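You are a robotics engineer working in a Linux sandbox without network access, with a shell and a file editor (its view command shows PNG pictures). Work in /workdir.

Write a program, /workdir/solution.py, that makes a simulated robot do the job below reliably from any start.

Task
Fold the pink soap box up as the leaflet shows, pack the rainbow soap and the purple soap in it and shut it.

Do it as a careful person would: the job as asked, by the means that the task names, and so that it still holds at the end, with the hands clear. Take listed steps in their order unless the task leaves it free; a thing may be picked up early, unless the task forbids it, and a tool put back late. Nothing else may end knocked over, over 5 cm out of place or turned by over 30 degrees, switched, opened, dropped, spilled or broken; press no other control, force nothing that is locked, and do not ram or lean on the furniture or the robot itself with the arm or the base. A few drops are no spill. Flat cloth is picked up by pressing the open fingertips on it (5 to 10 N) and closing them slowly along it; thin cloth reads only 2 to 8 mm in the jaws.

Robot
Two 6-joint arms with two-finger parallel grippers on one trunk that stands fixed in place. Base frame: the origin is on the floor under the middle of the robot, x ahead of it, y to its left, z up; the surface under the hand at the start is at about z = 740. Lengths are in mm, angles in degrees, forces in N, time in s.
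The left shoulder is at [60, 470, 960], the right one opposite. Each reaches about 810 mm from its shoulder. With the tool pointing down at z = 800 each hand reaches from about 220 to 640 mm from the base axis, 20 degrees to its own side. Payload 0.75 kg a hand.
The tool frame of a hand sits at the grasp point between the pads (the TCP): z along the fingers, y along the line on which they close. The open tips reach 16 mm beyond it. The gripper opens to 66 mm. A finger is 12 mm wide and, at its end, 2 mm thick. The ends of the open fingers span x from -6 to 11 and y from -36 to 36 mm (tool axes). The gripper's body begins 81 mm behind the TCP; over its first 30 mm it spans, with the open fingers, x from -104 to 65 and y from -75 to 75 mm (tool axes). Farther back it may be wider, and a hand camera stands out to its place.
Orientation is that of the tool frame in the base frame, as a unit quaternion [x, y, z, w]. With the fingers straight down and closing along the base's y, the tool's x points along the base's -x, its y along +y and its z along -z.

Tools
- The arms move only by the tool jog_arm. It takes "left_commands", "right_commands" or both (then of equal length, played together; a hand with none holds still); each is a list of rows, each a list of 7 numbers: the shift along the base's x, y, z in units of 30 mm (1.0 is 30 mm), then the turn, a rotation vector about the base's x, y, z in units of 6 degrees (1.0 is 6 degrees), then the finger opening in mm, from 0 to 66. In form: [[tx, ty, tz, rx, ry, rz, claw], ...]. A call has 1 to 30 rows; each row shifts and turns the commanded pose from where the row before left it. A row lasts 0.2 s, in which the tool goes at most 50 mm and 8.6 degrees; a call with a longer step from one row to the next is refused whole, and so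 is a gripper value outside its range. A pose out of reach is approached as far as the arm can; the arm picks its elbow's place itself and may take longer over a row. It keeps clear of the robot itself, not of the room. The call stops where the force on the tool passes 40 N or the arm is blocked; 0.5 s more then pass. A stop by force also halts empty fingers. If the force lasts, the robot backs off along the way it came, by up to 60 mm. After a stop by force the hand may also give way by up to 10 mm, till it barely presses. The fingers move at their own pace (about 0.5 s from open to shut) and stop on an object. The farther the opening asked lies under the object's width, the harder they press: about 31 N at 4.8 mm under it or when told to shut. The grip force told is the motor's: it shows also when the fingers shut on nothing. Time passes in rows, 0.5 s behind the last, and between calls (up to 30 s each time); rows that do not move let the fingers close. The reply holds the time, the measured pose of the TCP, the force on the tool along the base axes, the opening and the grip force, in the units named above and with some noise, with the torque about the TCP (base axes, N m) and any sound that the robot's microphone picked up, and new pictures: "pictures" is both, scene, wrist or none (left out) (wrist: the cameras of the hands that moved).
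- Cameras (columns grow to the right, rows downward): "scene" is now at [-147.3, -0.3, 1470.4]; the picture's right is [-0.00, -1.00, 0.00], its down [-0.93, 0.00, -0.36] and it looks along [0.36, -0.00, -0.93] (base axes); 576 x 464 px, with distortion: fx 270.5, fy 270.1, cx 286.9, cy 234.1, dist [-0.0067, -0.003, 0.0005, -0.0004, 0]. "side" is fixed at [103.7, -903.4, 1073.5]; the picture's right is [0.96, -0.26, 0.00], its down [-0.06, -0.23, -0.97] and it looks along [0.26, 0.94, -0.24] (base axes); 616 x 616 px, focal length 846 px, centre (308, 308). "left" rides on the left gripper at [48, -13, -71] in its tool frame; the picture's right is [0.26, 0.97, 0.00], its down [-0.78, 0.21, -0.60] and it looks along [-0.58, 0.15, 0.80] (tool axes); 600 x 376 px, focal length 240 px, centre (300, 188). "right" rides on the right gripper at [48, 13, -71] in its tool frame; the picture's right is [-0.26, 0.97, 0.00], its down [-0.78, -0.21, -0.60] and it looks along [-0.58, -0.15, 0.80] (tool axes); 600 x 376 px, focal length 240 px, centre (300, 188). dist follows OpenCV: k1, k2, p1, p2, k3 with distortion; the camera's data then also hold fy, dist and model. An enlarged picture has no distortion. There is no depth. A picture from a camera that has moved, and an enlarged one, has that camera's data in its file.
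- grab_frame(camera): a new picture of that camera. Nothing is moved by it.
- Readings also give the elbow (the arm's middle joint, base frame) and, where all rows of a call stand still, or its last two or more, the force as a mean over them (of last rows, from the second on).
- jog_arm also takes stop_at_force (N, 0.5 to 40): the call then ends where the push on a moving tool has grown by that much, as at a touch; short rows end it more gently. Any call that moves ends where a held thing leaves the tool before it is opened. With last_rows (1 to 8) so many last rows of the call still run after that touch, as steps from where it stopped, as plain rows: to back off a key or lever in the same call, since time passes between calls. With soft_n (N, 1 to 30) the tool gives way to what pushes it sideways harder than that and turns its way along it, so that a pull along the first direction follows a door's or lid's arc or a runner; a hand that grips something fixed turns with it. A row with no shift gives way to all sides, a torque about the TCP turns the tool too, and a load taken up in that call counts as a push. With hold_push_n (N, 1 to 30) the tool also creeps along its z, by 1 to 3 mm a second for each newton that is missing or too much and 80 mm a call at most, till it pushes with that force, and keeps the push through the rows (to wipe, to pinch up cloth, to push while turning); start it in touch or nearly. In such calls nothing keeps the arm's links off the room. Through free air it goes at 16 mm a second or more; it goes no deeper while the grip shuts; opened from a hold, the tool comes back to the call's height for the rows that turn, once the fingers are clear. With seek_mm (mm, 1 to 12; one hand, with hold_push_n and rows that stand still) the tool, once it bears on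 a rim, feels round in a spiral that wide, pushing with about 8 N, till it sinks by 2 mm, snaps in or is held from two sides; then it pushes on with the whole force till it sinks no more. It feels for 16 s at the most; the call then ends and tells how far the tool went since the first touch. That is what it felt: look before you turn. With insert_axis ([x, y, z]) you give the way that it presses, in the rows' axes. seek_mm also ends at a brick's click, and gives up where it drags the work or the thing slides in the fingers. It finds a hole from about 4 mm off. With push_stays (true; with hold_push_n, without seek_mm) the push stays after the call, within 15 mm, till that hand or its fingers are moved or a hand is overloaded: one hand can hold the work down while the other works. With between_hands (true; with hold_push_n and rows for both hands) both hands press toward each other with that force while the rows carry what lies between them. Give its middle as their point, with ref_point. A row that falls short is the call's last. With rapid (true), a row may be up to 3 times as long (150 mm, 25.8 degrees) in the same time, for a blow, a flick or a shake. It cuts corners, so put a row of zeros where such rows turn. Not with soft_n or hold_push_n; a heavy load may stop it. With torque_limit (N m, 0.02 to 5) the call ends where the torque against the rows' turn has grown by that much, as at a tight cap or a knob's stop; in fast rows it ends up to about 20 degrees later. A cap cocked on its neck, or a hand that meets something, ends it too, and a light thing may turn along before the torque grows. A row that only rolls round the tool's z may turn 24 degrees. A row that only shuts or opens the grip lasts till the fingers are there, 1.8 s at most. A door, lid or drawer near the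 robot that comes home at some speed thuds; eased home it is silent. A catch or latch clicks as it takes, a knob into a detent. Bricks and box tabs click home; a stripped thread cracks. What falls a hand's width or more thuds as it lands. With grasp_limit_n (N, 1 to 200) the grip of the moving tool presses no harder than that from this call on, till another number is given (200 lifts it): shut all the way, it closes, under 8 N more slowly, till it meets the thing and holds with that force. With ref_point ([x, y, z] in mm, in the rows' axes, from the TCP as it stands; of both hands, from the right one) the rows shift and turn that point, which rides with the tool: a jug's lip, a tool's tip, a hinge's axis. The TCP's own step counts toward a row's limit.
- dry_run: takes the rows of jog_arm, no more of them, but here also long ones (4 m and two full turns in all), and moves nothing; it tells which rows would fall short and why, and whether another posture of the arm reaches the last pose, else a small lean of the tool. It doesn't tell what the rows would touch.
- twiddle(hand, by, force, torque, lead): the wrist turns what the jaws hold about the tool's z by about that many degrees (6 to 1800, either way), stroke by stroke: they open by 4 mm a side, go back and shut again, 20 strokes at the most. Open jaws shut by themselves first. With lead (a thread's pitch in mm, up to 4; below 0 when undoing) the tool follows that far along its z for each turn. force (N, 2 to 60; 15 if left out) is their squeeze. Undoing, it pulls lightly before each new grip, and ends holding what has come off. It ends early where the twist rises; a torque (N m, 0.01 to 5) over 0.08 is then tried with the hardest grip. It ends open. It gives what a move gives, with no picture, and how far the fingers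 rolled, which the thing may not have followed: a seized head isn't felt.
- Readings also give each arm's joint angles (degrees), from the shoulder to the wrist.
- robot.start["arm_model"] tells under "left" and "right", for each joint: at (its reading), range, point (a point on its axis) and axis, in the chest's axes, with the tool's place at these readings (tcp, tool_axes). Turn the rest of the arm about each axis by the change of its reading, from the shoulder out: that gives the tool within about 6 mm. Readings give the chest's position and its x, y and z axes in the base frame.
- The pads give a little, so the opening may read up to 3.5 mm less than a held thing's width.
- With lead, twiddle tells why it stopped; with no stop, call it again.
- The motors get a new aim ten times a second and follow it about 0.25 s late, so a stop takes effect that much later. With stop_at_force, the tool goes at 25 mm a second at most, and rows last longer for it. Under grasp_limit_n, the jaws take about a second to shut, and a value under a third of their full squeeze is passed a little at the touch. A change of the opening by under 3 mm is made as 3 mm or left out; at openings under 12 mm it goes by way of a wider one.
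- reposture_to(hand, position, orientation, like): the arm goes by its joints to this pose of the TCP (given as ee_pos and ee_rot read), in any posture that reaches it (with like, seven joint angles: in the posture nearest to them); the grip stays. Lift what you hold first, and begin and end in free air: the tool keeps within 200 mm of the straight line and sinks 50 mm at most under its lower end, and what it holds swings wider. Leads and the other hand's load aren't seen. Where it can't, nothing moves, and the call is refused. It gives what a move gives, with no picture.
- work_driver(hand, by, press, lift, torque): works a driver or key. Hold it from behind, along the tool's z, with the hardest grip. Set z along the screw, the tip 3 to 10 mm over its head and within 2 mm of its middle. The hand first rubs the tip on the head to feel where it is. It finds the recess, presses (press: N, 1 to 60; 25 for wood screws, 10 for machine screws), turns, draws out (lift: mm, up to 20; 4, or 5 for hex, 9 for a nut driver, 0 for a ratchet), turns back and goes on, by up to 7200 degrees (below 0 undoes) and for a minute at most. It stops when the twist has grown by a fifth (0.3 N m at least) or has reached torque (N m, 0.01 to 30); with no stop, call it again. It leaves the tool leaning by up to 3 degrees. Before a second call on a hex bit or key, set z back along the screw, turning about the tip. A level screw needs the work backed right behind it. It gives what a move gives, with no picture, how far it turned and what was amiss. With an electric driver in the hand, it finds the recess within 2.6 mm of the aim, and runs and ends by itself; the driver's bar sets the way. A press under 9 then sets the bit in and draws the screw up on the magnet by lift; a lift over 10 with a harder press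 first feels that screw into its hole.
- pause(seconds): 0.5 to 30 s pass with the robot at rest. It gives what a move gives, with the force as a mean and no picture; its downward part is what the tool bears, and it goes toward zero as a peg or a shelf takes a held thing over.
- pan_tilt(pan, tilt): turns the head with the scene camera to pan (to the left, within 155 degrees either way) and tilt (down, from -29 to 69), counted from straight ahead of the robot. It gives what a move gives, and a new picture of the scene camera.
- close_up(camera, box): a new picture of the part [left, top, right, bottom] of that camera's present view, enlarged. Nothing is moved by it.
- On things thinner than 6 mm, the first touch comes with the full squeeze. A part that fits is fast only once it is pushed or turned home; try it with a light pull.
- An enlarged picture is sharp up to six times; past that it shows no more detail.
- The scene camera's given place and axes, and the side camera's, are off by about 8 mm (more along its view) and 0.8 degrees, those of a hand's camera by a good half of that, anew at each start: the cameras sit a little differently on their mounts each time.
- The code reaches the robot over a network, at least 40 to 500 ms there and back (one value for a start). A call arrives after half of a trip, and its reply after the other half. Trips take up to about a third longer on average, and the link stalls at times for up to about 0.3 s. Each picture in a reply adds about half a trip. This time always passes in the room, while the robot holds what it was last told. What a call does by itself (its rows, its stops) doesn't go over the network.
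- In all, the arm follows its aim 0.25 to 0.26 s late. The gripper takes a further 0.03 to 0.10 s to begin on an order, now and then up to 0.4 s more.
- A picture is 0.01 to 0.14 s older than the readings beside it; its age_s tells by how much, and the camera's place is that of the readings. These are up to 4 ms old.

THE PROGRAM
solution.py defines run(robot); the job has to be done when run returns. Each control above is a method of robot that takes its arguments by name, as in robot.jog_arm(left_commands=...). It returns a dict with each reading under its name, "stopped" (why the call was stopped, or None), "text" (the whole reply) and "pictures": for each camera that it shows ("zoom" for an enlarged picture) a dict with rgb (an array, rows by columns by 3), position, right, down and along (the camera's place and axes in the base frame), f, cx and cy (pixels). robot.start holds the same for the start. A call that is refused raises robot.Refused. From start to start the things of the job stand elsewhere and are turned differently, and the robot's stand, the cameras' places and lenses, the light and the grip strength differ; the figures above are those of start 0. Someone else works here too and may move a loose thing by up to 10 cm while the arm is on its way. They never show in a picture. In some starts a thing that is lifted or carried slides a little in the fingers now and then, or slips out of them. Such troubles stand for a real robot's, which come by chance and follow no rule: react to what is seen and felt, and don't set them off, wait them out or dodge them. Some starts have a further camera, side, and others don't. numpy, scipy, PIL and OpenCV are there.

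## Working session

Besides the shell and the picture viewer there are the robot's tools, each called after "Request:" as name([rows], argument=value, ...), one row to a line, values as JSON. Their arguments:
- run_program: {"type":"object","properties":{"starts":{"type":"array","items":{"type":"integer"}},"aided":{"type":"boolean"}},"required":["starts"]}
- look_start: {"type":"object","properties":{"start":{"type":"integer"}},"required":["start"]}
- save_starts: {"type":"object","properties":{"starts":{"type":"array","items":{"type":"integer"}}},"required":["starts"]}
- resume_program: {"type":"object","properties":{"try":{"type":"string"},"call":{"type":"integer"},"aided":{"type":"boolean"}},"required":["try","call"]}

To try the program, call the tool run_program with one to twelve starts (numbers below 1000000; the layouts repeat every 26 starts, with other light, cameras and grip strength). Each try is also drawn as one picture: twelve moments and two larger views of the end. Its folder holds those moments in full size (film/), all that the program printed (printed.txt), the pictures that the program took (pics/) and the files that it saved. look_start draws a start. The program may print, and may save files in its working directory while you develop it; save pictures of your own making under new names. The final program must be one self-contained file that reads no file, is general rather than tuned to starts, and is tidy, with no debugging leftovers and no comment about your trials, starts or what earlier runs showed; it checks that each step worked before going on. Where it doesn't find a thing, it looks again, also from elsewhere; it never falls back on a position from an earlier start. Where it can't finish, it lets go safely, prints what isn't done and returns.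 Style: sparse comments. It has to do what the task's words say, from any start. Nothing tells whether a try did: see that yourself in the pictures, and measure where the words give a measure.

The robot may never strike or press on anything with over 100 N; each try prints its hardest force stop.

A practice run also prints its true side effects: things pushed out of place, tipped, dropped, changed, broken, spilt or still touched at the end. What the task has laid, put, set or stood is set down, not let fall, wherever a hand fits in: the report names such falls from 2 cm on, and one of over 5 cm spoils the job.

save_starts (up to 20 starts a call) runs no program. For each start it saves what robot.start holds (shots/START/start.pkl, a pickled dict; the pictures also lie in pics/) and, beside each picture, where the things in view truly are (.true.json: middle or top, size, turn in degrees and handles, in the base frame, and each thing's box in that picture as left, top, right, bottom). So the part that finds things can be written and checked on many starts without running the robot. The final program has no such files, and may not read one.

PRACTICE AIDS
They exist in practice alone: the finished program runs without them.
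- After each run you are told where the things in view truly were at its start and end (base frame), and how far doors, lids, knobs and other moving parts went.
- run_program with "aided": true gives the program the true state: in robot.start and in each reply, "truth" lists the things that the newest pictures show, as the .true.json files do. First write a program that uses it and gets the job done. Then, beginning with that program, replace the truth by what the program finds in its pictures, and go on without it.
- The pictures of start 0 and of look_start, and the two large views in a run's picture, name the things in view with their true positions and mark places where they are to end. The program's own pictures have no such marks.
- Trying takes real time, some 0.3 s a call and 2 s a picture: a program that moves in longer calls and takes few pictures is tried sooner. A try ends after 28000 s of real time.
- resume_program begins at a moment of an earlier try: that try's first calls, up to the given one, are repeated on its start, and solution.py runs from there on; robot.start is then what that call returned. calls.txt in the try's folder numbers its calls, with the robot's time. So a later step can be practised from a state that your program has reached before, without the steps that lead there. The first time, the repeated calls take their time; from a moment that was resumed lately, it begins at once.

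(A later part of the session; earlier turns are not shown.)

```bash
cd /workdir && cat src/a_core.py src/b_card.py
```

```text
"""Folds the pink mailer box, packs both soaps and shuts the lid."""
import re
from contextlib import suppress
from functools import lru_cache
from itertools import permutations, product

import cv2
import numpy as np
from scipy import ndimage, sparse
from scipy.optimize import least_squares
from scipy.sparse.csgraph import dijkstra
from scipy.spatial import cKDTree
from scipy.spatial.transform import Rotation

TABLE = 740.0
UP = np.array([0.0, 0.0, 1.0])
NO_FORCE = np.zeros(3)
TIP = np.array([2.7, 0.0, 16.0])  # middle between the finger ends, tool frame


class Failed(Exception):
    pass


class Slipped(Failed):
    pass


def vec(*v):
    return np.array(v, float)


def unit(v):
    return np.asarray(v, float) / np.linalg.norm(v)


def cross(a, b):
    return vec(a[1] * b[2] - a[2] * b[1], a[2] * b[0] - a[0] * b[2], a[0] * b[1] - a[1] * b[0])


def exp3(w):
    return cv2.Rodrigues(np.asarray(w, float))[0]


def log3(R):
    v = vec(R[2, 1] - R[1, 2], R[0, 2] - R[2, 0], R[1, 0] - R[0, 1]) / 2
    s, c = np.linalg.norm(v), (np.trace(R) - 1) / 2
    if c < -0.99:
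        return Rotation.from_matrix(R).as_rotvec()
    return v if s < 1e-9 else v * np.arctan2(s, c) / s


def turn(axis, degrees):
    return exp3(unit(axis) * np.radians(degrees))


def wrap(degrees):
    return (degrees + 180) % 360 - 180


def sind(a):
    return np.sin(np.radians(a))


def cosd(a):
    return np.cos(np.radians(a))


class Pose:
    def __init__(self, p, R=np.eye(3)):
        self.p, self.R = np.array(p, float), R

    def __mul__(self, other):
        return Pose(self.p + self.R @ other.p, self.R @ other.R)

    def __call__(self, points):
        return np.asarray(points, float) @ self.R.T + self.p

    def inv(self):
        return Pose(-self.R.T @ self.p, self.R.T)

    def shifted(self, *d):
        return Pose(self.p + np.ravel(d), self.R)

    def to(self, other):
        return np.r_[other.p - self.p, log3(other.R @ self.R.T)]

    def step(self, d):
        return Pose(self.p + d[:3], exp3(d[3:]) @ self.R)

    def swung(self, point, axis, degrees):
        R = turn(axis, degrees)
        return Pose(point + R @ (self.p - point), R @ self.R)

    @property
    def yaw(self):
        return np.degrees(np.arctan2(self.R[1, 0], self.R[0, 0]))


ORIGIN = Pose((0, 0, 0))


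def flat_pose(x, y, yaw):
    return Pose([x, y, TABLE], turn(UP, yaw))


def aim(heading, lean, roll=0.0):
    """Tool axes for fingers that lean from straight down toward a heading.

    At roll 0 the jaws close crosswise to the heading, with the camera below the fingers.
    """
    return turn(UP, heading) @ turn((0, 1, 0), 180 - lean) @ turn(UP, roll)


def heading_of(direction):
    return np.degrees(np.arctan2(direction[1], direction[0]))


def placed(point, R, on_hand):
    return Pose(point - R @ np.array(on_hand, float), R)


@lru_cache
def hand_points(opening, spacing=12):
    """Points that fill the hand. Its parts are given by cross sections: x from, to, y from, to, way behind the ends."""
    parts = [[(-22, 22, -77, 77, 85), (-42, 28, -77, 77, 115)], [(30, 62, -26, 26, 84), (30, 62, -26, 26, 112)],
             [(-113, -105, -25, 25, 103), (-126, -40, -25, 25, 127), (-76, -40, -25, 25, 152)],
             [(-48, 30, -28, 28, 115), (-48, 30, -28, 28, 235)]]
    finger = vec((-5, 5, 0, 2, 0), (-30, 28, 4.5, 27, 57), (-24, 24, 4.5, 27, 85)) + vec(0, 0, 1, 1, 0) * opening / 2
    parts += [finger, finger * (1, 1, -1, -1, 1)]
    between = lambda a, b, length: np.linspace(a, b, int(abs(length) / spacing) + 2)
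    return np.unique([(x, y, -depth) for part in parts for a, b in zip(part, part[1:])
                      for x0, x1, y0, y1, depth in between(a, b, b[4] - a[4])
                      for x in between(x0, x1, x1 - x0) for y in between(y0, y1, y1 - y0)], axis=0)


def yawed(degrees):
    c, s = cosd(degrees), sind(degrees)
    return np.stack([c, -s, 0 * c, s, c, 0 * c, 0 * c, 0 * c, 0 * c + 1], -1).reshape(*np.shape(degrees), 3, 3)


class Arm:
    """Kinematics, calibration and friction feed-forward of one arm. Poses are those of the finger ends."""

    JOINTS = [0, 1, 3, 4, 5, 6]
    BAND = np.radians([0.2, 0.55, 0.45, 0.15, 0.18, 0.15])
    BAND_PER_NM = np.radians([0, 0.075, 0, 0, 0, 0])
    SAG_PER_NM = np.radians([0, 0.17, 0.085, 0, 0, 0])
    STIFFNESS = vec(140, 260, 230, 60, 60, 30)
    # joint zeros, link lag, link sag (degrees), camera shift (mm), camera turn (degrees)
    CAL_MEAN = np.r_[np.zeros(6), -0.05, -0.15, -0.15, -0.12, -0.05, -0.1, np.zeros(8)]
    CAL_SD = np.r_[1, 1, 1, 2.5, 2.5, 2.5, np.full(6, 0.05), 0.06, 0.15, np.full(3, 4.0), np.full(3, 0.35)]

    def __init__(self, start, name):
        model, chest = start["arm_model"][name], np.array(start["chest position"])
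        self.name, self.sign = name, 1 if name == "left" else -1
        self.zero = np.radians(model["at"])[self.JOINTS]
        self.limits = np.radians(model["range"])[self.JOINTS]
        self.points = np.array(model["point"])[self.JOINTS] + chest
        self.axes = np.array([unit(model["axis"][j]) for j in self.JOINTS])
        axes = Rotation.from_matrix(np.array(model["tool_axes"]).T).as_matrix()
        self.home = Pose(model["tcp"] + chest, axes)
        self.stretched = self.fk(np.zeros(6))
        self.rest = Pose((380, 470 * self.sign, 950), aim(0, 10))
        self.cal = self.CAL_MEAN.copy()
        self.side = np.zeros(6)
        self.read(start)
        self.claw = 66.0
        self.trim = np.zeros(18)  # offset of the command, friction band, local rest
        self.trim_cov = np.diag(np.radians([0] * 6 + [0.1, 0.2, 0.1] + [0.06] * 9) ** 2)
        self.give_in()
        self.guess_command()

    def read(self, reply):
        get = lambda key: np.array(reply[f"{self.name}_{key}"], float)
        tcp = Pose(get("ee_pos"), Rotation.from_quat(get("ee_rot")).as_matrix())
        self.q = self.ik(tcp, np.radians(get("joint angles"))[self.JOINTS])[0]
        self.force, self.width = get("ft_force"), float(get("gripper_width"))

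    def give_in(self):
        self.goal, self.load, self.strain = self.q.copy(), NO_FORCE, np.zeros(6)

    def guess_command(self, unplayed=None):
        """Takes the robot's commanded pose from the readings, or by going back over rows. The filter finds what is off."""
        if unplayed is None:
            self.sent, self.trim[:6] = self.fk(self.q - self.SAG_PER_NM * self.gravity(self.q))[0], 0
        for row in reversed(unplayed or []):
            self.sent = self.sent.step(-np.r_[np.multiply(row[:3], 30), np.radians(row[3:6]) * 6])
        self.trim_cov[:6] = self.trim_cov[:, :6] = 0
        self.trim_cov[:6, :6] = np.diag(np.r_[2, 2, 6, np.radians([0.7] * 3)] ** 2)

    def fk(self, q):
        R, t, axes, points = np.eye(3), np.zeros(3), [], []
        for axis, point, angle in zip(self.axes, self.points, q - self.zero):
            axes.append(R @ axis)
            points.append(R @ point + t)
            R = R @ exp3(axis * angle)
            t = points[-1] - R @ point
        return Pose(t, R) * self.home, np.array(axes), np.array(points)

    def jacobian(self, q, offset=np.zeros(3)):
        tcp, axes, points = self.fk(q)
        return tcp, np.r_[np.cross(axes, tcp(offset) - points).T, axes.T]

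    def ik(self, tcp, q):
        weight = vec(1, 1, 1, 200, 200, 200)
        for _ in range(40):
            now, J = self.jacobian(q)
            error, J = now.to(tcp) * weight, J * weight[:, None]
            if np.linalg.norm(error) < 0.02:
                break
            d = np.linalg.solve(J.T @ J + 4 * np.eye(6), J.T @ error)
            q = np.clip(q + d * min(1, 0.3 / np.abs(d).max()), *self.limits.T)
        return q, np.linalg.norm(error)

    def gravity(self, q):
        tcp, axes, p = self.fk(q)
        fore = 0.9 * (p[2] + p[4]) / 2 + 0.3 * p[5] + 0.7 * tcp((0, 0, -100))
        moments = fore + 0.8 * (p[1] + p[2]) / 2 - 2.7 * p[1], fore - 1.9 * p[2]
        return vec(0, *[-0.0098 * axes[j + 1] @ cross(m, UP) for j, m in enumerate(moments)], 0, 0, 0)

    def slack(self, gravity, side, cal):
        sag = vec(0, cal[12] * (gravity[1] - 7.5), cal[13] * (gravity[2] - 4), 0, 0, 0)
        return np.radians(cal[:6] + cal[6:12] * side + sag)

    def true_tcp(self, q, side, cal):
        return self.fk(q + self.slack(self.gravity(q), side, cal))[0]

    @property
    def pose(self):
        return self.true_tcp(self.q, self.side, self.cal) * Pose(TIP)

    @property
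    def target(self):
        return self.true_tcp(self.goal, self.side, self.cal) * Pose(TIP)

    def mount(self, view):
        return self.fk(self.q)[0].inv() * view.pose

    def camera(self, mount, q=None, side=None, cal=None):
        q, side, cal = (self.q, self.side, self.cal) if q is None else (q, side, cal)
        return self.true_tcp(q, side, cal) * mount.step(np.r_[cal[14:17], np.radians(cal[17:])])

    def trim_matrix(self, q, side):
        tcp, J = self.jacobian(q)
        weight = vec(1, 1, 1, 200, 200, 200)
        J = J * weight[:, None]
        inverse = np.linalg.solve(J.T @ J + 400 * np.eye(6), J.T) * weight
        return np.c_[inverse[:, :3], inverse[:, 3:] @ tcp.R, np.diag(side), np.eye(6)]

    def motor_aim(self, q, side, load):
        g = self.gravity(q)
        push = self.jacobian(q, TIP)[1][:3].T @ load / 1000 / self.STIFFNESS
        band = self.BAND + self.BAND_PER_NM * np.abs(g)
        return q + band * side - self.SAG_PER_NM * g + push + self.strain + self.trim_matrix(q, side) @ self.trim

    def learn(self, moved):
        """After a move through free air, what is left of the error trims the feed-forward."""
        drift = np.radians(0.1) * min(1.0, np.abs(moved).max() / 0.3 + 0.2)
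        self.trim_cov[12:, 12:] += np.eye(6) * drift ** 2
        sliding = np.abs(self.side) > 0.99
        if sliding.any():
            H = self.trim_matrix(self.goal, self.side)[sliding]
            gain = self.trim_cov @ H.T @ np.linalg.inv(H @ self.trim_cov @ H.T + np.eye(len(H)) * np.radians(0.07) ** 2)
            self.trim += gain @ np.clip((self.goal - self.q)[sliding], -0.03, 0.03)
            self.trim_cov -= gain @ H @ self.trim_cov

    def absorb(self, limit):
        """What the joints lag behind under a load is kept as a lead of the command, up to a force."""
        strain = self.strain + self.goal - self.q
        J = self.jacobian(self.q, TIP)[1][:3]
        force = np.linalg.solve(J @ (J / self.STIFFNESS).T / 1000, J @ strain)
        self.strain, self.goal = strain * min(1, limit / (np.linalg.norm(force) + 1e-6)), self.q.copy()
        return np.linalg.norm(force)

    def trace(self, poses, speed):
        """Link angles along straight lines through the poses."""
        now, path = self.target, []
        q = self.goal + self.slack(self.gravity(self.goal), self.side, self.cal)
        for pose in poses:
            d = now.to(pose)
            n = int(np.ceil(max(np.linalg.norm(d[:3]) / speed, np.linalg.norm(d[3:]) / min(0.1, speed / 90), 1e-3)))
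            for k in range(1, n + 1):
                q, miss = self.ik(now.step(d * k / n) * Pose(-TIP), q)
                if miss > 3:
                    raise Failed(f"the {self.name} hand can't reach {pose.p.round()}")
                path.append(q)
            now = pose
        return path

    def postures(self, p, R):
        """Joint angles (degrees) for many poses at once, and the weight's moment on the shoulder."""
        tcp, _, joints = self.stretched
        upper, fore = joints[2] - joints[1], np.linalg.norm(joints[4] - joints[2])
        hand = tcp(TIP) - joints[4]
        wrist = p - R @ hand - joints[1]
        azimuth, out = heading_of(wrist.T), np.hypot(wrist[:, 0], wrist[:, 1])
        span, length = np.linalg.norm(wrist, axis=1), np.linalg.norm(upper)
        corner = lambda a, b: np.degrees(np.arccos(np.clip((a * a + span * span - b * b) / (2 * a * span), -1, 1)))
        slope = np.degrees(np.arctan2(out, wrist[:, 2]))
        rise, dip = slope - corner(length, fore), slope + corner(fore, length)
        shoulder = rise - heading_of(upper[[2, 0]])
        M = yawed(-azimuth) @ R
        s, c = sind(dip)[:, None], cosd(dip)[:, None]
        x, y, z = c * M[:, 0] - s * M[:, 2], M[:, 1], s * M[:, 0] + c * M[:, 2]
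        q = np.c_[-azimuth, shoulder, dip - shoulder, -heading_of([x[:, 2], y[:, 2]]),
                  np.degrees(np.arccos(np.clip(z[:, 2], -1, 1))), -heading_of([-z[:, 0], z[:, 1]])]
        q[:, [0, 3, 5]] *= self.sign
        return q, 0.0098 * (0.85 * length * sind(rise) + 1.45 * out + 102 * M[:, 0, 2])

    def route(self, pose, detour):
        """Poses on the way that the joints would take, raised so that it doesn't sag, and shifted by a detour."""
        end, start = np.radians(self.postures(pose.p[None], pose.R[None])[0][0]), self.target
        way = [start.shifted(detour)]
        for k in np.linspace(0, 1, int(np.abs(end - self.goal).max() / 0.4) + 2)[1:-1]:
            at = self.fk(self.goal + k * (end - self.goal))[0] * Pose(TIP)
            at.p[2] = max(at.p[2], start.p[2] + k * (pose.p[2] - start.p[2]))
            way.append(at.shifted(detour))
        way.append(pose.shifted(detour))
        return way + [pose] if np.any(detour) else way[1:]

    def stay(self, count, claw=None, load=None):
        return self.rows([self.target] * count, claw=claw, load=load)

    def row(self, q):
        tcp = self.fk(q)[0]
        d, self.sent = self.sent.to(tcp), tcp
        n = int(max(np.linalg.norm(d[:3]) / 48, np.degrees(np.linalg.norm(d[3:])) / 8.4)) + 1
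        return [[*map(float, d[:3] / 30 / n), *map(float, np.degrees(d[3:]) / 6 / n), float(self.claw)]] * n

    def rows(self, poses, speed=10.0, claw=None, load=None):
        """Rows through the poses. Speed is in mm a row; load is the force to exert by the end."""
        rows, path = [], self.trace(poses, speed)
        link = self.goal + self.slack(self.gravity(self.goal), self.side, self.cal)
        load0, load1 = self.load, self.load if load is None else np.array(load, float)
        self.claw = self.claw if claw is None else claw
        relax = 0 if load is None else self.strain / len(path)
        for k, q in enumerate(path):
            side = np.clip(self.side + (q - link) / np.radians(0.05), -1, 1)
            # Joints that turn back are first taken across their dead band.
            if np.abs(side - self.side)[:3].max() > 1 and np.abs(q - link).max() < 0.04:
                here = link - self.slack(self.gravity(self.goal), side, self.cal)
                rows += self.row(self.motor_aim(here, side, self.load))
            self.side, link = side, q
            self.load, self.strain = load0 + (load1 - load0) * (k + 1) / len(path), self.strain - relax
            self.goal = q - self.slack(self.gravity(self.goal), side, self.cal)
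            rows += self.row(self.motor_aim(self.goal, side, self.load))
        return rows


class Rig:
    def __init__(self, robot):
        self.robot = robot
        self.left, self.right = Arm(robot.start, "left"), Arm(robot.start, "right")
        self.arms = self.left, self.right
        self.room = None
        self.grey = {}

    def other(self, arm):
        return self.right if arm is self.left else self.left

    @staticmethod
    def pad(rows):
        length = max(map(len, rows.values()))
        for arm, own in rows.items():
            own += [[0.0] * 6 + [float(arm.claw)]] * (length - len(own))
        return length

    def send(self, rows, **options):
        for k in range(0, self.pad(rows), 30):
            reply = self.robot.jog_arm(**{f"{arm.name}_commands": own[k:k + 30] for arm, own in rows.items()}, **options)
            for arm in self.arms:
                arm.read(reply)
            if reply["stopped"]:
                LOG("STOP", reply["stopped"][:90], "now the measured" in reply["stopped"])  #DEV
                self.after_stop(rows)
                raise (Slipped if "left the tool" in reply["stopped"] else Failed)(reply["stopped"])
            if "out of reach" in reply["text"]:
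                LOG("REACH", [l[:200] for l in reply["text"].split("\n") if "out of reach" in l])  #DEV
                played = k + int(re.search(r"out of reach.*?row (\d+)", reply["text"])[1]) - 1
                for arm, own in rows.items():
                    arm.guess_command(own[played:] if arm.load.any() else None)
                    arm.give_in()
                raise Failed("a pose was out of reach")
        return reply

    def after_stop(self, moved):
        """A stop sets the command of both arms to where they are. An arm that was only pressing presses again."""
        for arm in self.arms:
            arm.guess_command()
            if arm in moved:
                arm.give_in()
        for arm in self.arms:
            if arm.load.any():
                load, arm.load = arm.load, NO_FORCE
                self.send({arm: arm.stay(4, load=load)})

    def move(self, arm, *poses, speed=25.0, claw=None, load=None, free=False):
        """Free tells that nothing is touched, so that the move may trim the feed-forward."""
        before = arm.goal
        reply = self.send({arm: arm.rows(poses or [arm.target], speed, claw, load)})
        if free:
            lag = np.linalg.norm(arm.pose.p - arm.target.p)
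            if lag > 7: LOG("LAG", arm.name, arm.pose.p - arm.target.p)  #DEV
            if lag > 25:
                arm.give_in()
                arm.guess_command()
                raise Failed(f"the {arm.name} hand is held up")
            arm.learn(arm.goal - before)

    def travel(self, arm, pose, *then, claw=None, speed=35):
        """Goes through free air, by a detour where the short way comes too near the other hand or the room."""
        other = self.other(arm)
        tree, hand = cKDTree(other.pose(hand_points(round(other.width)))), hand_points(round(max(arm.width, claw or 0)), 30)
        options = []
        for x, y, z in ((0, 0, 0), (0, 0, 50), (0, 70, 30), (-50, 70, 80), (0, 150, 60), (-100, 120, 140)):
            with suppress(Failed):
                route = arm.route(pose, vec(x, y * arm.sign, z))
                points = np.array([arm.fk(q)[0](hand + TIP) for q in arm.trace(route, 35)])
                gaps = tree.query(points, distance_upper_bound=40)[0].min(1)
                if self.room:
                    gaps = np.minimum(gaps, self.room.clearance(points).min(1))
                options.append((gaps.min(), route))
                if gaps.min() >= min(30, gaps[0] - 2, gaps[-1] - 2):
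                    break
        gap, route = max(options, key=lambda option: option[0], default=(0, None))
        if len(options) > 1: LOG("detour", arm.name, [o[0] for o in options])  #DEV
        if route is None:
            raise Failed(f"the {arm.name} hand finds no way to {pose.p.round()}")
        self.move(arm, *route, *then, speed=speed, claw=claw, free=True)

    def park(self, arm):
        if np.linalg.norm(arm.target.p - arm.rest.p) > 30:
            self.travel(arm, arm.rest, speed=45)

    def move_together(self, arms, stations, speed, load=None):
        """The hands pass stations in step; each station has a pose for each hand."""
        rows = {arm: [] for arm in arms}
        for poses in stations:
            for arm, pose in zip(arms, poses):
                rows[arm] += arm.rows([pose], speed, 0, load)
            self.pad(rows)
        self.send(rows)

    def servo(self, arm, pose, limit=10, claw=None, tolerance=1.5, tries=3):
        """Goes to a pose against a load that isn't known. Gives the distance that is left."""
        for _ in range(tries):
            force = arm.absorb(limit)
            with suppress(Slipped):
                self.move(arm, pose, speed=5, claw=claw)
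            miss = np.linalg.norm(arm.pose.p - pose.p)
            self.servoed = force, _  #DEV
            if miss < tolerance:
                break
        return miss

    def urge(self, arm, direction, tolerance=2):
        """Pushes harder while the hand is short of its aim in a direction. Gives how short it stays."""
        short = lambda: (arm.target.p - arm.pose.p) @ direction
        for _ in range(3):
            if short() > tolerance and np.linalg.norm(arm.force) < 24:
                self.send({arm: arm.stay(3, load=arm.load + np.clip(short(), 2, 6) * direction)})
        return short()

    def press(self, arm, pose, force):
        self.send({arm: arm.rows([pose], 4) + arm.stay(3, load=-0.45 * force * UP)})
        self.bear_down(arm, force)

    def bear_down(self, arm, force):
        """Presses more or less till the force reads as asked."""
        for _ in range(3):
            missing = force - np.linalg.norm(arm.force)
            LOG("press", arm.name, arm.load, arm.force)  #DEV
            if abs(missing) < 3:
                break
            self.send({arm: arm.stay(2, load=(*arm.load[:2], np.clip(arm.load[2] - 0.65 * missing, -1.2 * force, -5)))})

    def grab(self, arm):
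        return View(self.robot.grab_frame(camera=arm.name)["pictures"][arm.name], self.grey.get(arm.name))

    def look(self, arm):
        """A picture from the hand's camera, placed by the calibrated arm."""
        view = self.grab(arm)
        view.pose = arm.camera(arm.mount(view))
        view.hide_fingers(arm.pose, arm.width)
        return view

    def overview(self):
        for arm in self.arms:
            self.park(arm)
        wide = View(self.robot.pan_tilt(pan=0, tilt=53)["pictures"]["scene"])
        uv = wide.project([(x, y, TABLE) for x in (215, 720) for y in (-430, 480)])
        picture = self.robot.close_up(camera="scene", box=np.r_[uv.min(0), uv.max(0)].tolist())["pictures"]["zoom"]
        table = [(x, y, TABLE) for x in range(260, 560, 10) for y in range(-300, 560, 10)]
        return View(picture, View(picture).grey_at(table))


# The blank in its own frame: x along the box, y toward the lid, origin under the middle of the floor.
CARD = 2.9
SOAP = vec(64, 50, 24)


def mirrored(*half):
    return list(half) + [(-x, y) for x, y in half[::-1]]


def traced(corners, spacing=4):
    return np.concatenate([np.linspace(a, b, int(np.linalg.norm(b - a) / spacing) + 2)[:-1]
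                           for a, b in zip(corners, np.roll(corners, -1, 0))])


class Panel:
    def __init__(self, parent, crease, outward, corners):
        self.parent, self.crease, self.out = parent, vec(*crease, CARD / 2), vec(*outward, 0)
        self.axis = cross(self.out, UP)
        self.corners = np.c_[corners, np.zeros(len(corners))]
        self.length = ((self.corners - self.crease) @ self.out).max()
        self.rim = traced(self.corners, 8)


def cut_blank():
    panels = {
        "floor": Panel(None, (0, 0), (0, 1), mirrored((86.5, 51.5), (86.5, -51.5))),
        "front wall": Panel("floor", (0, -51.5), (0, -1), mirrored((87, -51.5), (87, -88))),
        "wall top": Panel("front wall", (0, -88), (0, -1), mirrored((84, -88), (84, -94.5))),
        "inner wall": Panel("wall top", (0, -94.5), (0, -1), mirrored(
            (83.5, -94.5), (81.1, -127.8), (65.1, -127.8), (63.3, -130.4), (31.9, -130.4), (30.2, -127.8))),
        "back wall": Panel("floor", (0, 51.5), (0, 1), mirrored((86.5, 87.6), (86.5, 51.5))),
        "lid": Panel("back wall", (0, 87.6), (0, 1), mirrored((82.5, 180.5), (82.5, 87.6))),
        "lid flap": Panel("lid", (0, 180.5), (0, 1), mirrored((65.8, 208.1), (77.3, 180.5)))}
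    for hand, s in (("left", -1), ("right", 1)):
        panels[f"{hand} side"] = Panel("floor", (86.5 * s, 0), (s, 0), vec(s, 1) * [
            (86.5, 48.2), (122.7, 48.2), (122.7, -48.2), (86.5, -48.2)])
        panels[f"{hand} lid wing"] = Panel("lid", (82.3 * s, 140), (s, 0), vec(s, 1) * [
            (82.3, 173.5), (110.4, 163.1), (110.4, 124.6), (103.2, 110.4), (95.3, 100), (82.3, 93.6)])
        for end, t in (("front", -1), ("back", 1)):
            panels[f"{hand} {end} ear"] = Panel(f"{hand} side", (105 * s, 48.2 * t), (0, t), vec(s, t) * [
                (90.1, 48.2), (90.1, 92.6), (111, 92.6), (120.9, 73), (120.9, 48.2)])
    return panels


PANELS = cut_blank()


@lru_cache
def surfaces(name):
    """A panel's surfaces as outline, normal and kind."""
    corners = PANELS[name].corners
    joined = [panel for other, panel in PANELS.items() if panel.parent and name in (other, panel.parent)]
    found = [(corners, -UP, "pink"), (corners + CARD * UP, UP, "pink")]
    for a, b in zip(corners, np.roll(corners, -1, 0)):
        normal, strip = cross(unit(b - a), UP), np.array([a, b, b + CARD * UP, a + CARD * UP])
        bent = any(np.abs((strip - panel.crease) @ panel.out).max() < 1 for panel in joined)
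        found.append((strip, normal * np.sign(normal @ (a - corners.mean(0))), "pink" if bent else "cut"))
    if name == "floor":
        slot = np.c_[mirrored((18.2, -46), (18.2, -41.8)), np.full(4, CARD + 0.05)]
        found += [(slot + (x, 0, 0), UP, "slot") for x in (-47.5, 47.5)]
    return [(traced(outline), normal, kind) for outline, normal, kind in found]


def hangs_on(name, crease):
    return name is not None and (name == crease or hangs_on(PANELS[name].parent, crease))


def panel_frames(pose, angles):
    """For each panel, the pose that takes its place in the flat blank to where it is now."""
    frames = {"floor": pose}
    for name, panel in PANELS.items():
        if panel.parent:
            frames[name] = frames[panel.parent] * ORIGIN.swung(panel.crease, panel.axis, angles.get(name, 0))
    return frames


def card_points(angles):
    return np.concatenate([frame(PANELS[name].rim) for name, frame in panel_frames(ORIGIN, angles).items()])


class Crease:
    """Where to put one finger's end to fold a panel up from a flat one. Places are (outward, up) from the crease."""

    def __init__(self, box, name, roll, opening, along=0, lean=12, length=None):
        panel = PANELS[name]
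        self.out, self.lean, self.opening = box.R @ panel.out, lean, opening
        self.origin = box((panel.crease + along * np.abs(panel.axis)) * (1, 1, 0))
        self.length = length or panel.length
        self.R = aim(heading_of(-self.out), lean, roll)
        self.finger = vec(0, np.sign(self.R[:, 1] @ self.out) * opening / 2, 0)

    def vector(self, u, z):
        return u * self.out + z * UP

    def leaning(self, lean):
        return turn(cross(UP, self.out), lean - self.lean) @ self.R

    def pose(self, u, z, lean=None):
        return placed(self.origin + self.vector(u, z), self.R if lean is None else self.leaning(lean), self.finger)

    def straddle(self, outer, inner):
        """The hand's pose and opening that put its two finger ends at two places."""
        du, dz = np.subtract(outer, inner)
        middle = self.origin + self.vector(*np.add(outer, inner) / 2)
        return Pose(middle, self.leaning(heading_of((du, -dz)))), float(np.hypot(du, dz))

    def place(self, arm):
        d = arm.pose(self.finger) - self.origin
        return vec(d @ self.out, d[2])

    def touching(self, angle, z):
        """How far out the finger's end is, at height z, when the finger bears on the panel's outside."""
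        half, s, c = CARD / 2, sind(angle), cosd(angle)
        below_edge = half + self.length * s - half * c - z
        on_edge = self.length * c + half * s - below_edge * np.tan(np.radians(self.lean + 4.5))
        return max(on_edge, ((z - half) * c + half) / s)
```

```bash
cd /workdir && sed -n 283,436p src/f_job.py
```

```text
        rig.move(arm, *[at(angle) for angle in np.linspace(start, 146, 12)[1:]], speed=9)
        LOG("turned", arm.width); TRUTH("", arm.name)  #DEV
        if arm.width < 0.9:
            raise Slipped(f"the {name} slipped from the fingers")
        self.robot.pause(seconds=7)
        rows = arm.rows([at(angle) for angle in np.linspace(146, 90, 5)[1:]], 9) + arm.stay(2, claw=20)
        rig.send({arm: rows + arm.rows([at(90, 50)], 12)})
        self.angles[name] = 86

    def side_stage(self, hand):
        name, ears = f"{hand} side", [f"{hand} {end} ear" for end in ("front", "back")]
        spots = list(product(-PANELS[name].out[0] * vec(28, 18, 38), (0, -24, 24)))
        twists = [Part({flip: [(ear_grip(ear, angle, flip, rise), 26, NO_FORCE)
                               for angle, rise in ((0, 50), (0, 0), (35, 0), (70, 0), (110, 0), (146, 0), (90, 50))]
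                        for flip in (1, -1)}, spots) for ear in ears]

        def perform(arm, ways):
            if not any(ear in self.angles for ear in ears):
                self.fold_up(arm, name, *ways[0], 26, 137, 7, 76)
            for ear, (flip, hold) in zip(ears, ways[1:]):
                if self.angles.get(ear, 0) < 75:
                    self.hold(self.rig.other(arm), hold)
                    self.fold_ear(arm, ear, flip)

        return Stage(name, [self.fold_part(name, 26, spots), *twists], {name: 79, **dict.fromkeys(ears, 86)}, perform)

    def wing_stage(self, hand):
        name = f"{hand} lid wing"
        spots = list(product(-PANELS[name].out[0] * vec(30, 20, 40), (135, 108, 168)))

        def perform(arm, ways):
            self.fold_up(arm, name, *ways[0], 22, 166, 4, 87)

        return Stage(name, [self.fold_part(name, 22, spots)], {name: 96}, perform)

    def front_stage(self):
        front = lambda box, roll: Crease(box, "front wall", roll, 30, length=76.3)
        foot = lambda box, roll: Crease(box, "front wall", roll, 50, lean=22, length=38.2)
        curls, rolls = {}, {}
        for roll in ROLLS:
            crease, under = front(ORIGIN, roll), foot(ORIGIN, roll)
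            curls[roll] = [(crease.pose(75, 75), 30, NO_FORCE),
                           (crease.pose(82, 0), 30, crease.vector(-10, 4)),
                           *[(crease.pose(*place), 30, crease.vector(-9, 0)) for place in BEND[3:]],
                           (under.pose(40, 0), 50, crease.vector(-12, 7)), (under.pose(5, 25), 50, crease.vector(-10, 0))]
            rolls[roll] = [(*crease.straddle(*places), crease.vector(-6, 0)) for places in ROLL_IN[::2]]
        locked = front_wall(89, 80, 99)
        result = {**locked, "left side": 88.5, "right side": 88.5}

        def perform(arm, ways):
            (first_roll, first_hold), (second_roll, second_hold) = ways
            hover, helper = curls[first_roll][0][0], self.rig.other(arm)
            self.set_to(arm, hover, 30, first_hold, "front wall")
            for _ in range(8):
                wall, top, inner = (self.angles.setdefault(name, 0) for name in locked)
                if wall > 80 and inner > 80:
                    return self.angles.update(result)
                if wall > 38 and top > 45:
                    self.ways = arm.name, ways; CHECK("curled", self)  #DEV
                    self.states = [front_wall(52), {"front wall": 55, "inner wall": 55}, locked]
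                    self.hold(helper, second_hold)
                    self.roll_in(arm, front(self.box, second_roll))
                    self.angles.update(result)
                    self.locate(arm, locked)
                    continue
                self.hold(helper, first_hold)
                if top > 45:
                    self.states = [front_wall(47), front_wall(15), front_wall(3)]
                    self.swing_up(arm, foot(self.box, first_roll))
                else:
                    self.states = [front_wall(2, 64), front_wall(30, 12), front_wall(0, 12)]
                    self.bend_top(arm, front(self.box, first_roll))
                self.rig.move(arm, self.box * hover, claw=30, free=True)
                self.locate(arm, *self.states)
            raise Failed("the front wall doesn't stay")

        parts = Part(curls, product((0, -22, 22), (24, 32, 40))), Part(rolls, product((0, -22, 22), (68, 80)))
        return Stage("front wall", parts, result, perform)

    def bend_top(self, arm, crease):
        """Bends the front wall's top over. The finger leans inward, which keeps the wall itself flat."""
        rig = self.rig
        if self.angles["front wall"] > 18:
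            rig.move(arm, crease.pose(70, 95), crease.pose(-10, 95), crease.pose(-5, 50), speed=12, claw=30)
            rig.move(arm, crease.pose(12, 36), crease.pose(24, 20), crease.pose(30, 3), speed=5, load=-12 * UP)
            self.robot.pause(seconds=6)
            rig.move(arm, crease.pose(30, 60), crease.pose(88, 60), speed=12, load=NO_FORCE)
        if self.angles["wall top"] < 20:
            self.pry(arm, crease, 10, 48, 47)
        way = [place for place in BEND if place[1] >= 40 * sind(self.angles["wall top"]) - 14]
        rig.move(arm, crease.pose(84, way[0][1] + 8), speed=12, claw=30)
        rig.move(arm, crease.pose(80, *way[0][1:]), speed=6, load=-2 * UP)
        for place in way:
            rig.move(arm, crease.pose(*place), speed=4, load=crease.vector(-min(3 + place[1] / 4, 9), -place[1] / 12))
            LOG(place, crease.place(arm)); TRUTH("", arm.name)  #DEV
        rig.urge(arm, -crease.out)
        self.robot.pause(seconds=5)
        LOG("bent", crease.place(arm)); TRUTH("", arm.name)  #DEV
        rig.move(arm, crease.pose(45, 30, -4), crease.pose(64, 30), speed=8, load=NO_FORCE)

    def swing_up(self, arm, crease):
        """Raises the wall with its bent top between the fingers, and stops short of the ears."""
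        self.rig.move(arm, crease.pose(70, 42), speed=12, claw=crease.opening, free=True)
        if self.angles["front wall"] < 9:
            self.pry(arm, crease, 12, crease.length, 40)
        else:
            self.overfold(arm, crease, 83, 5, 7)
        self.rig.move(arm, crease.pose(40, 22), crease.pose(46, 68), speed=8, load=NO_FORCE)

    def roll_in(self, arm, crease):
        """Takes the curled wall between the fingers, draws it down into the box and squeezes till the tabs click."""
        rig = self.rig
        pose, opening = crease.straddle(*ROLL_IN[0])
        rig.travel(arm, pose, claw=opening)
        for places in ROLL_IN[1:]:
            pose, opening = crease.straddle(*places)
            miss = rig.servo(arm, pose, 12, opening, 2, 3)
            LOG(places, crease.out @ (arm.pose.p - pose.p), arm.pose.p[2] - pose.p[2], arm.width - opening, rig.servoed); TRUTH("", arm.name)  #DEV
            if miss > 11:
                raise Failed("the front wall jams")
        clicks = 0
        for middle, lean, opening in [(-9, 0, 24), (-7, 0, 0), (-5, 15, 0), (-4, 0, 0), (-5, 15, 0), (-4, -6, 0)] * 3:
            pose = Pose(crease.origin + crease.vector(middle, 9), crease.leaning(lean))
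            with suppress(Slipped):
                clicks += rig.send({arm: arm.rows([pose], 3, opening, -14 * UP) + arm.stay(2)})["text"].count("click")
            LOG("rock", middle, lean, arm.pose.p[2] - TABLE, arm.width, clicks); TRUTH("", arm.name)  #DEV
            if clicks >= 2:
                break
        upright = Pose(crease.origin + crease.vector(-4, 9), crease.leaning(0))
        rig.send({arm: arm.rows([upright], 6, load=NO_FORCE) + arm.stay(3, claw=30) + arm.rows([upright.shifted(0, 0, 70)], 15)})
        if not clicks:
            raise Failed("the tabs didn't click")

    def flap_stage(self):
        lid = lambda box, roll: Crease(box, "back wall", roll, 40, length=156.6)
        flap = lambda box, roll: Crease(box, "lid flap", roll, 40)
        ways = {}
        for roll in ROLLS:
            crease = lid(ORIGIN, roll)
            ways[roll] = [(crease.pose(168, 70), 40, NO_FORCE), (crease.pose(165, 0), 40, crease.vector(-9, 3)),
                          (crease.pose(112, 96), 40, crease.vector(-8, -5)),
                          *[(*flap(ORIGIN, roll).straddle(step[:2], step[2:4]), crease.vector(*step[4:])) for step in LEVER[1::2]]]

        def perform(arm, chosen):
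            (roll, hold), = chosen
            self.set_to(arm, ways[roll][0][0], 40, hold, "lid flap")
            reach = 4.0
            for _ in range(4):
                if self.angles.setdefault("lid flap", 0) < 25:
                    self.pry(arm, lid(self.box, roll), 9, 125, 50)
                self.lever_flap(arm, flap(self.box, roll), reach)
                self.angles.update({"back wall": 6, "lid": 8})
                self.locate(arm, {"lid flap": 58})
                if self.angles["lid flap"] > 54:
```

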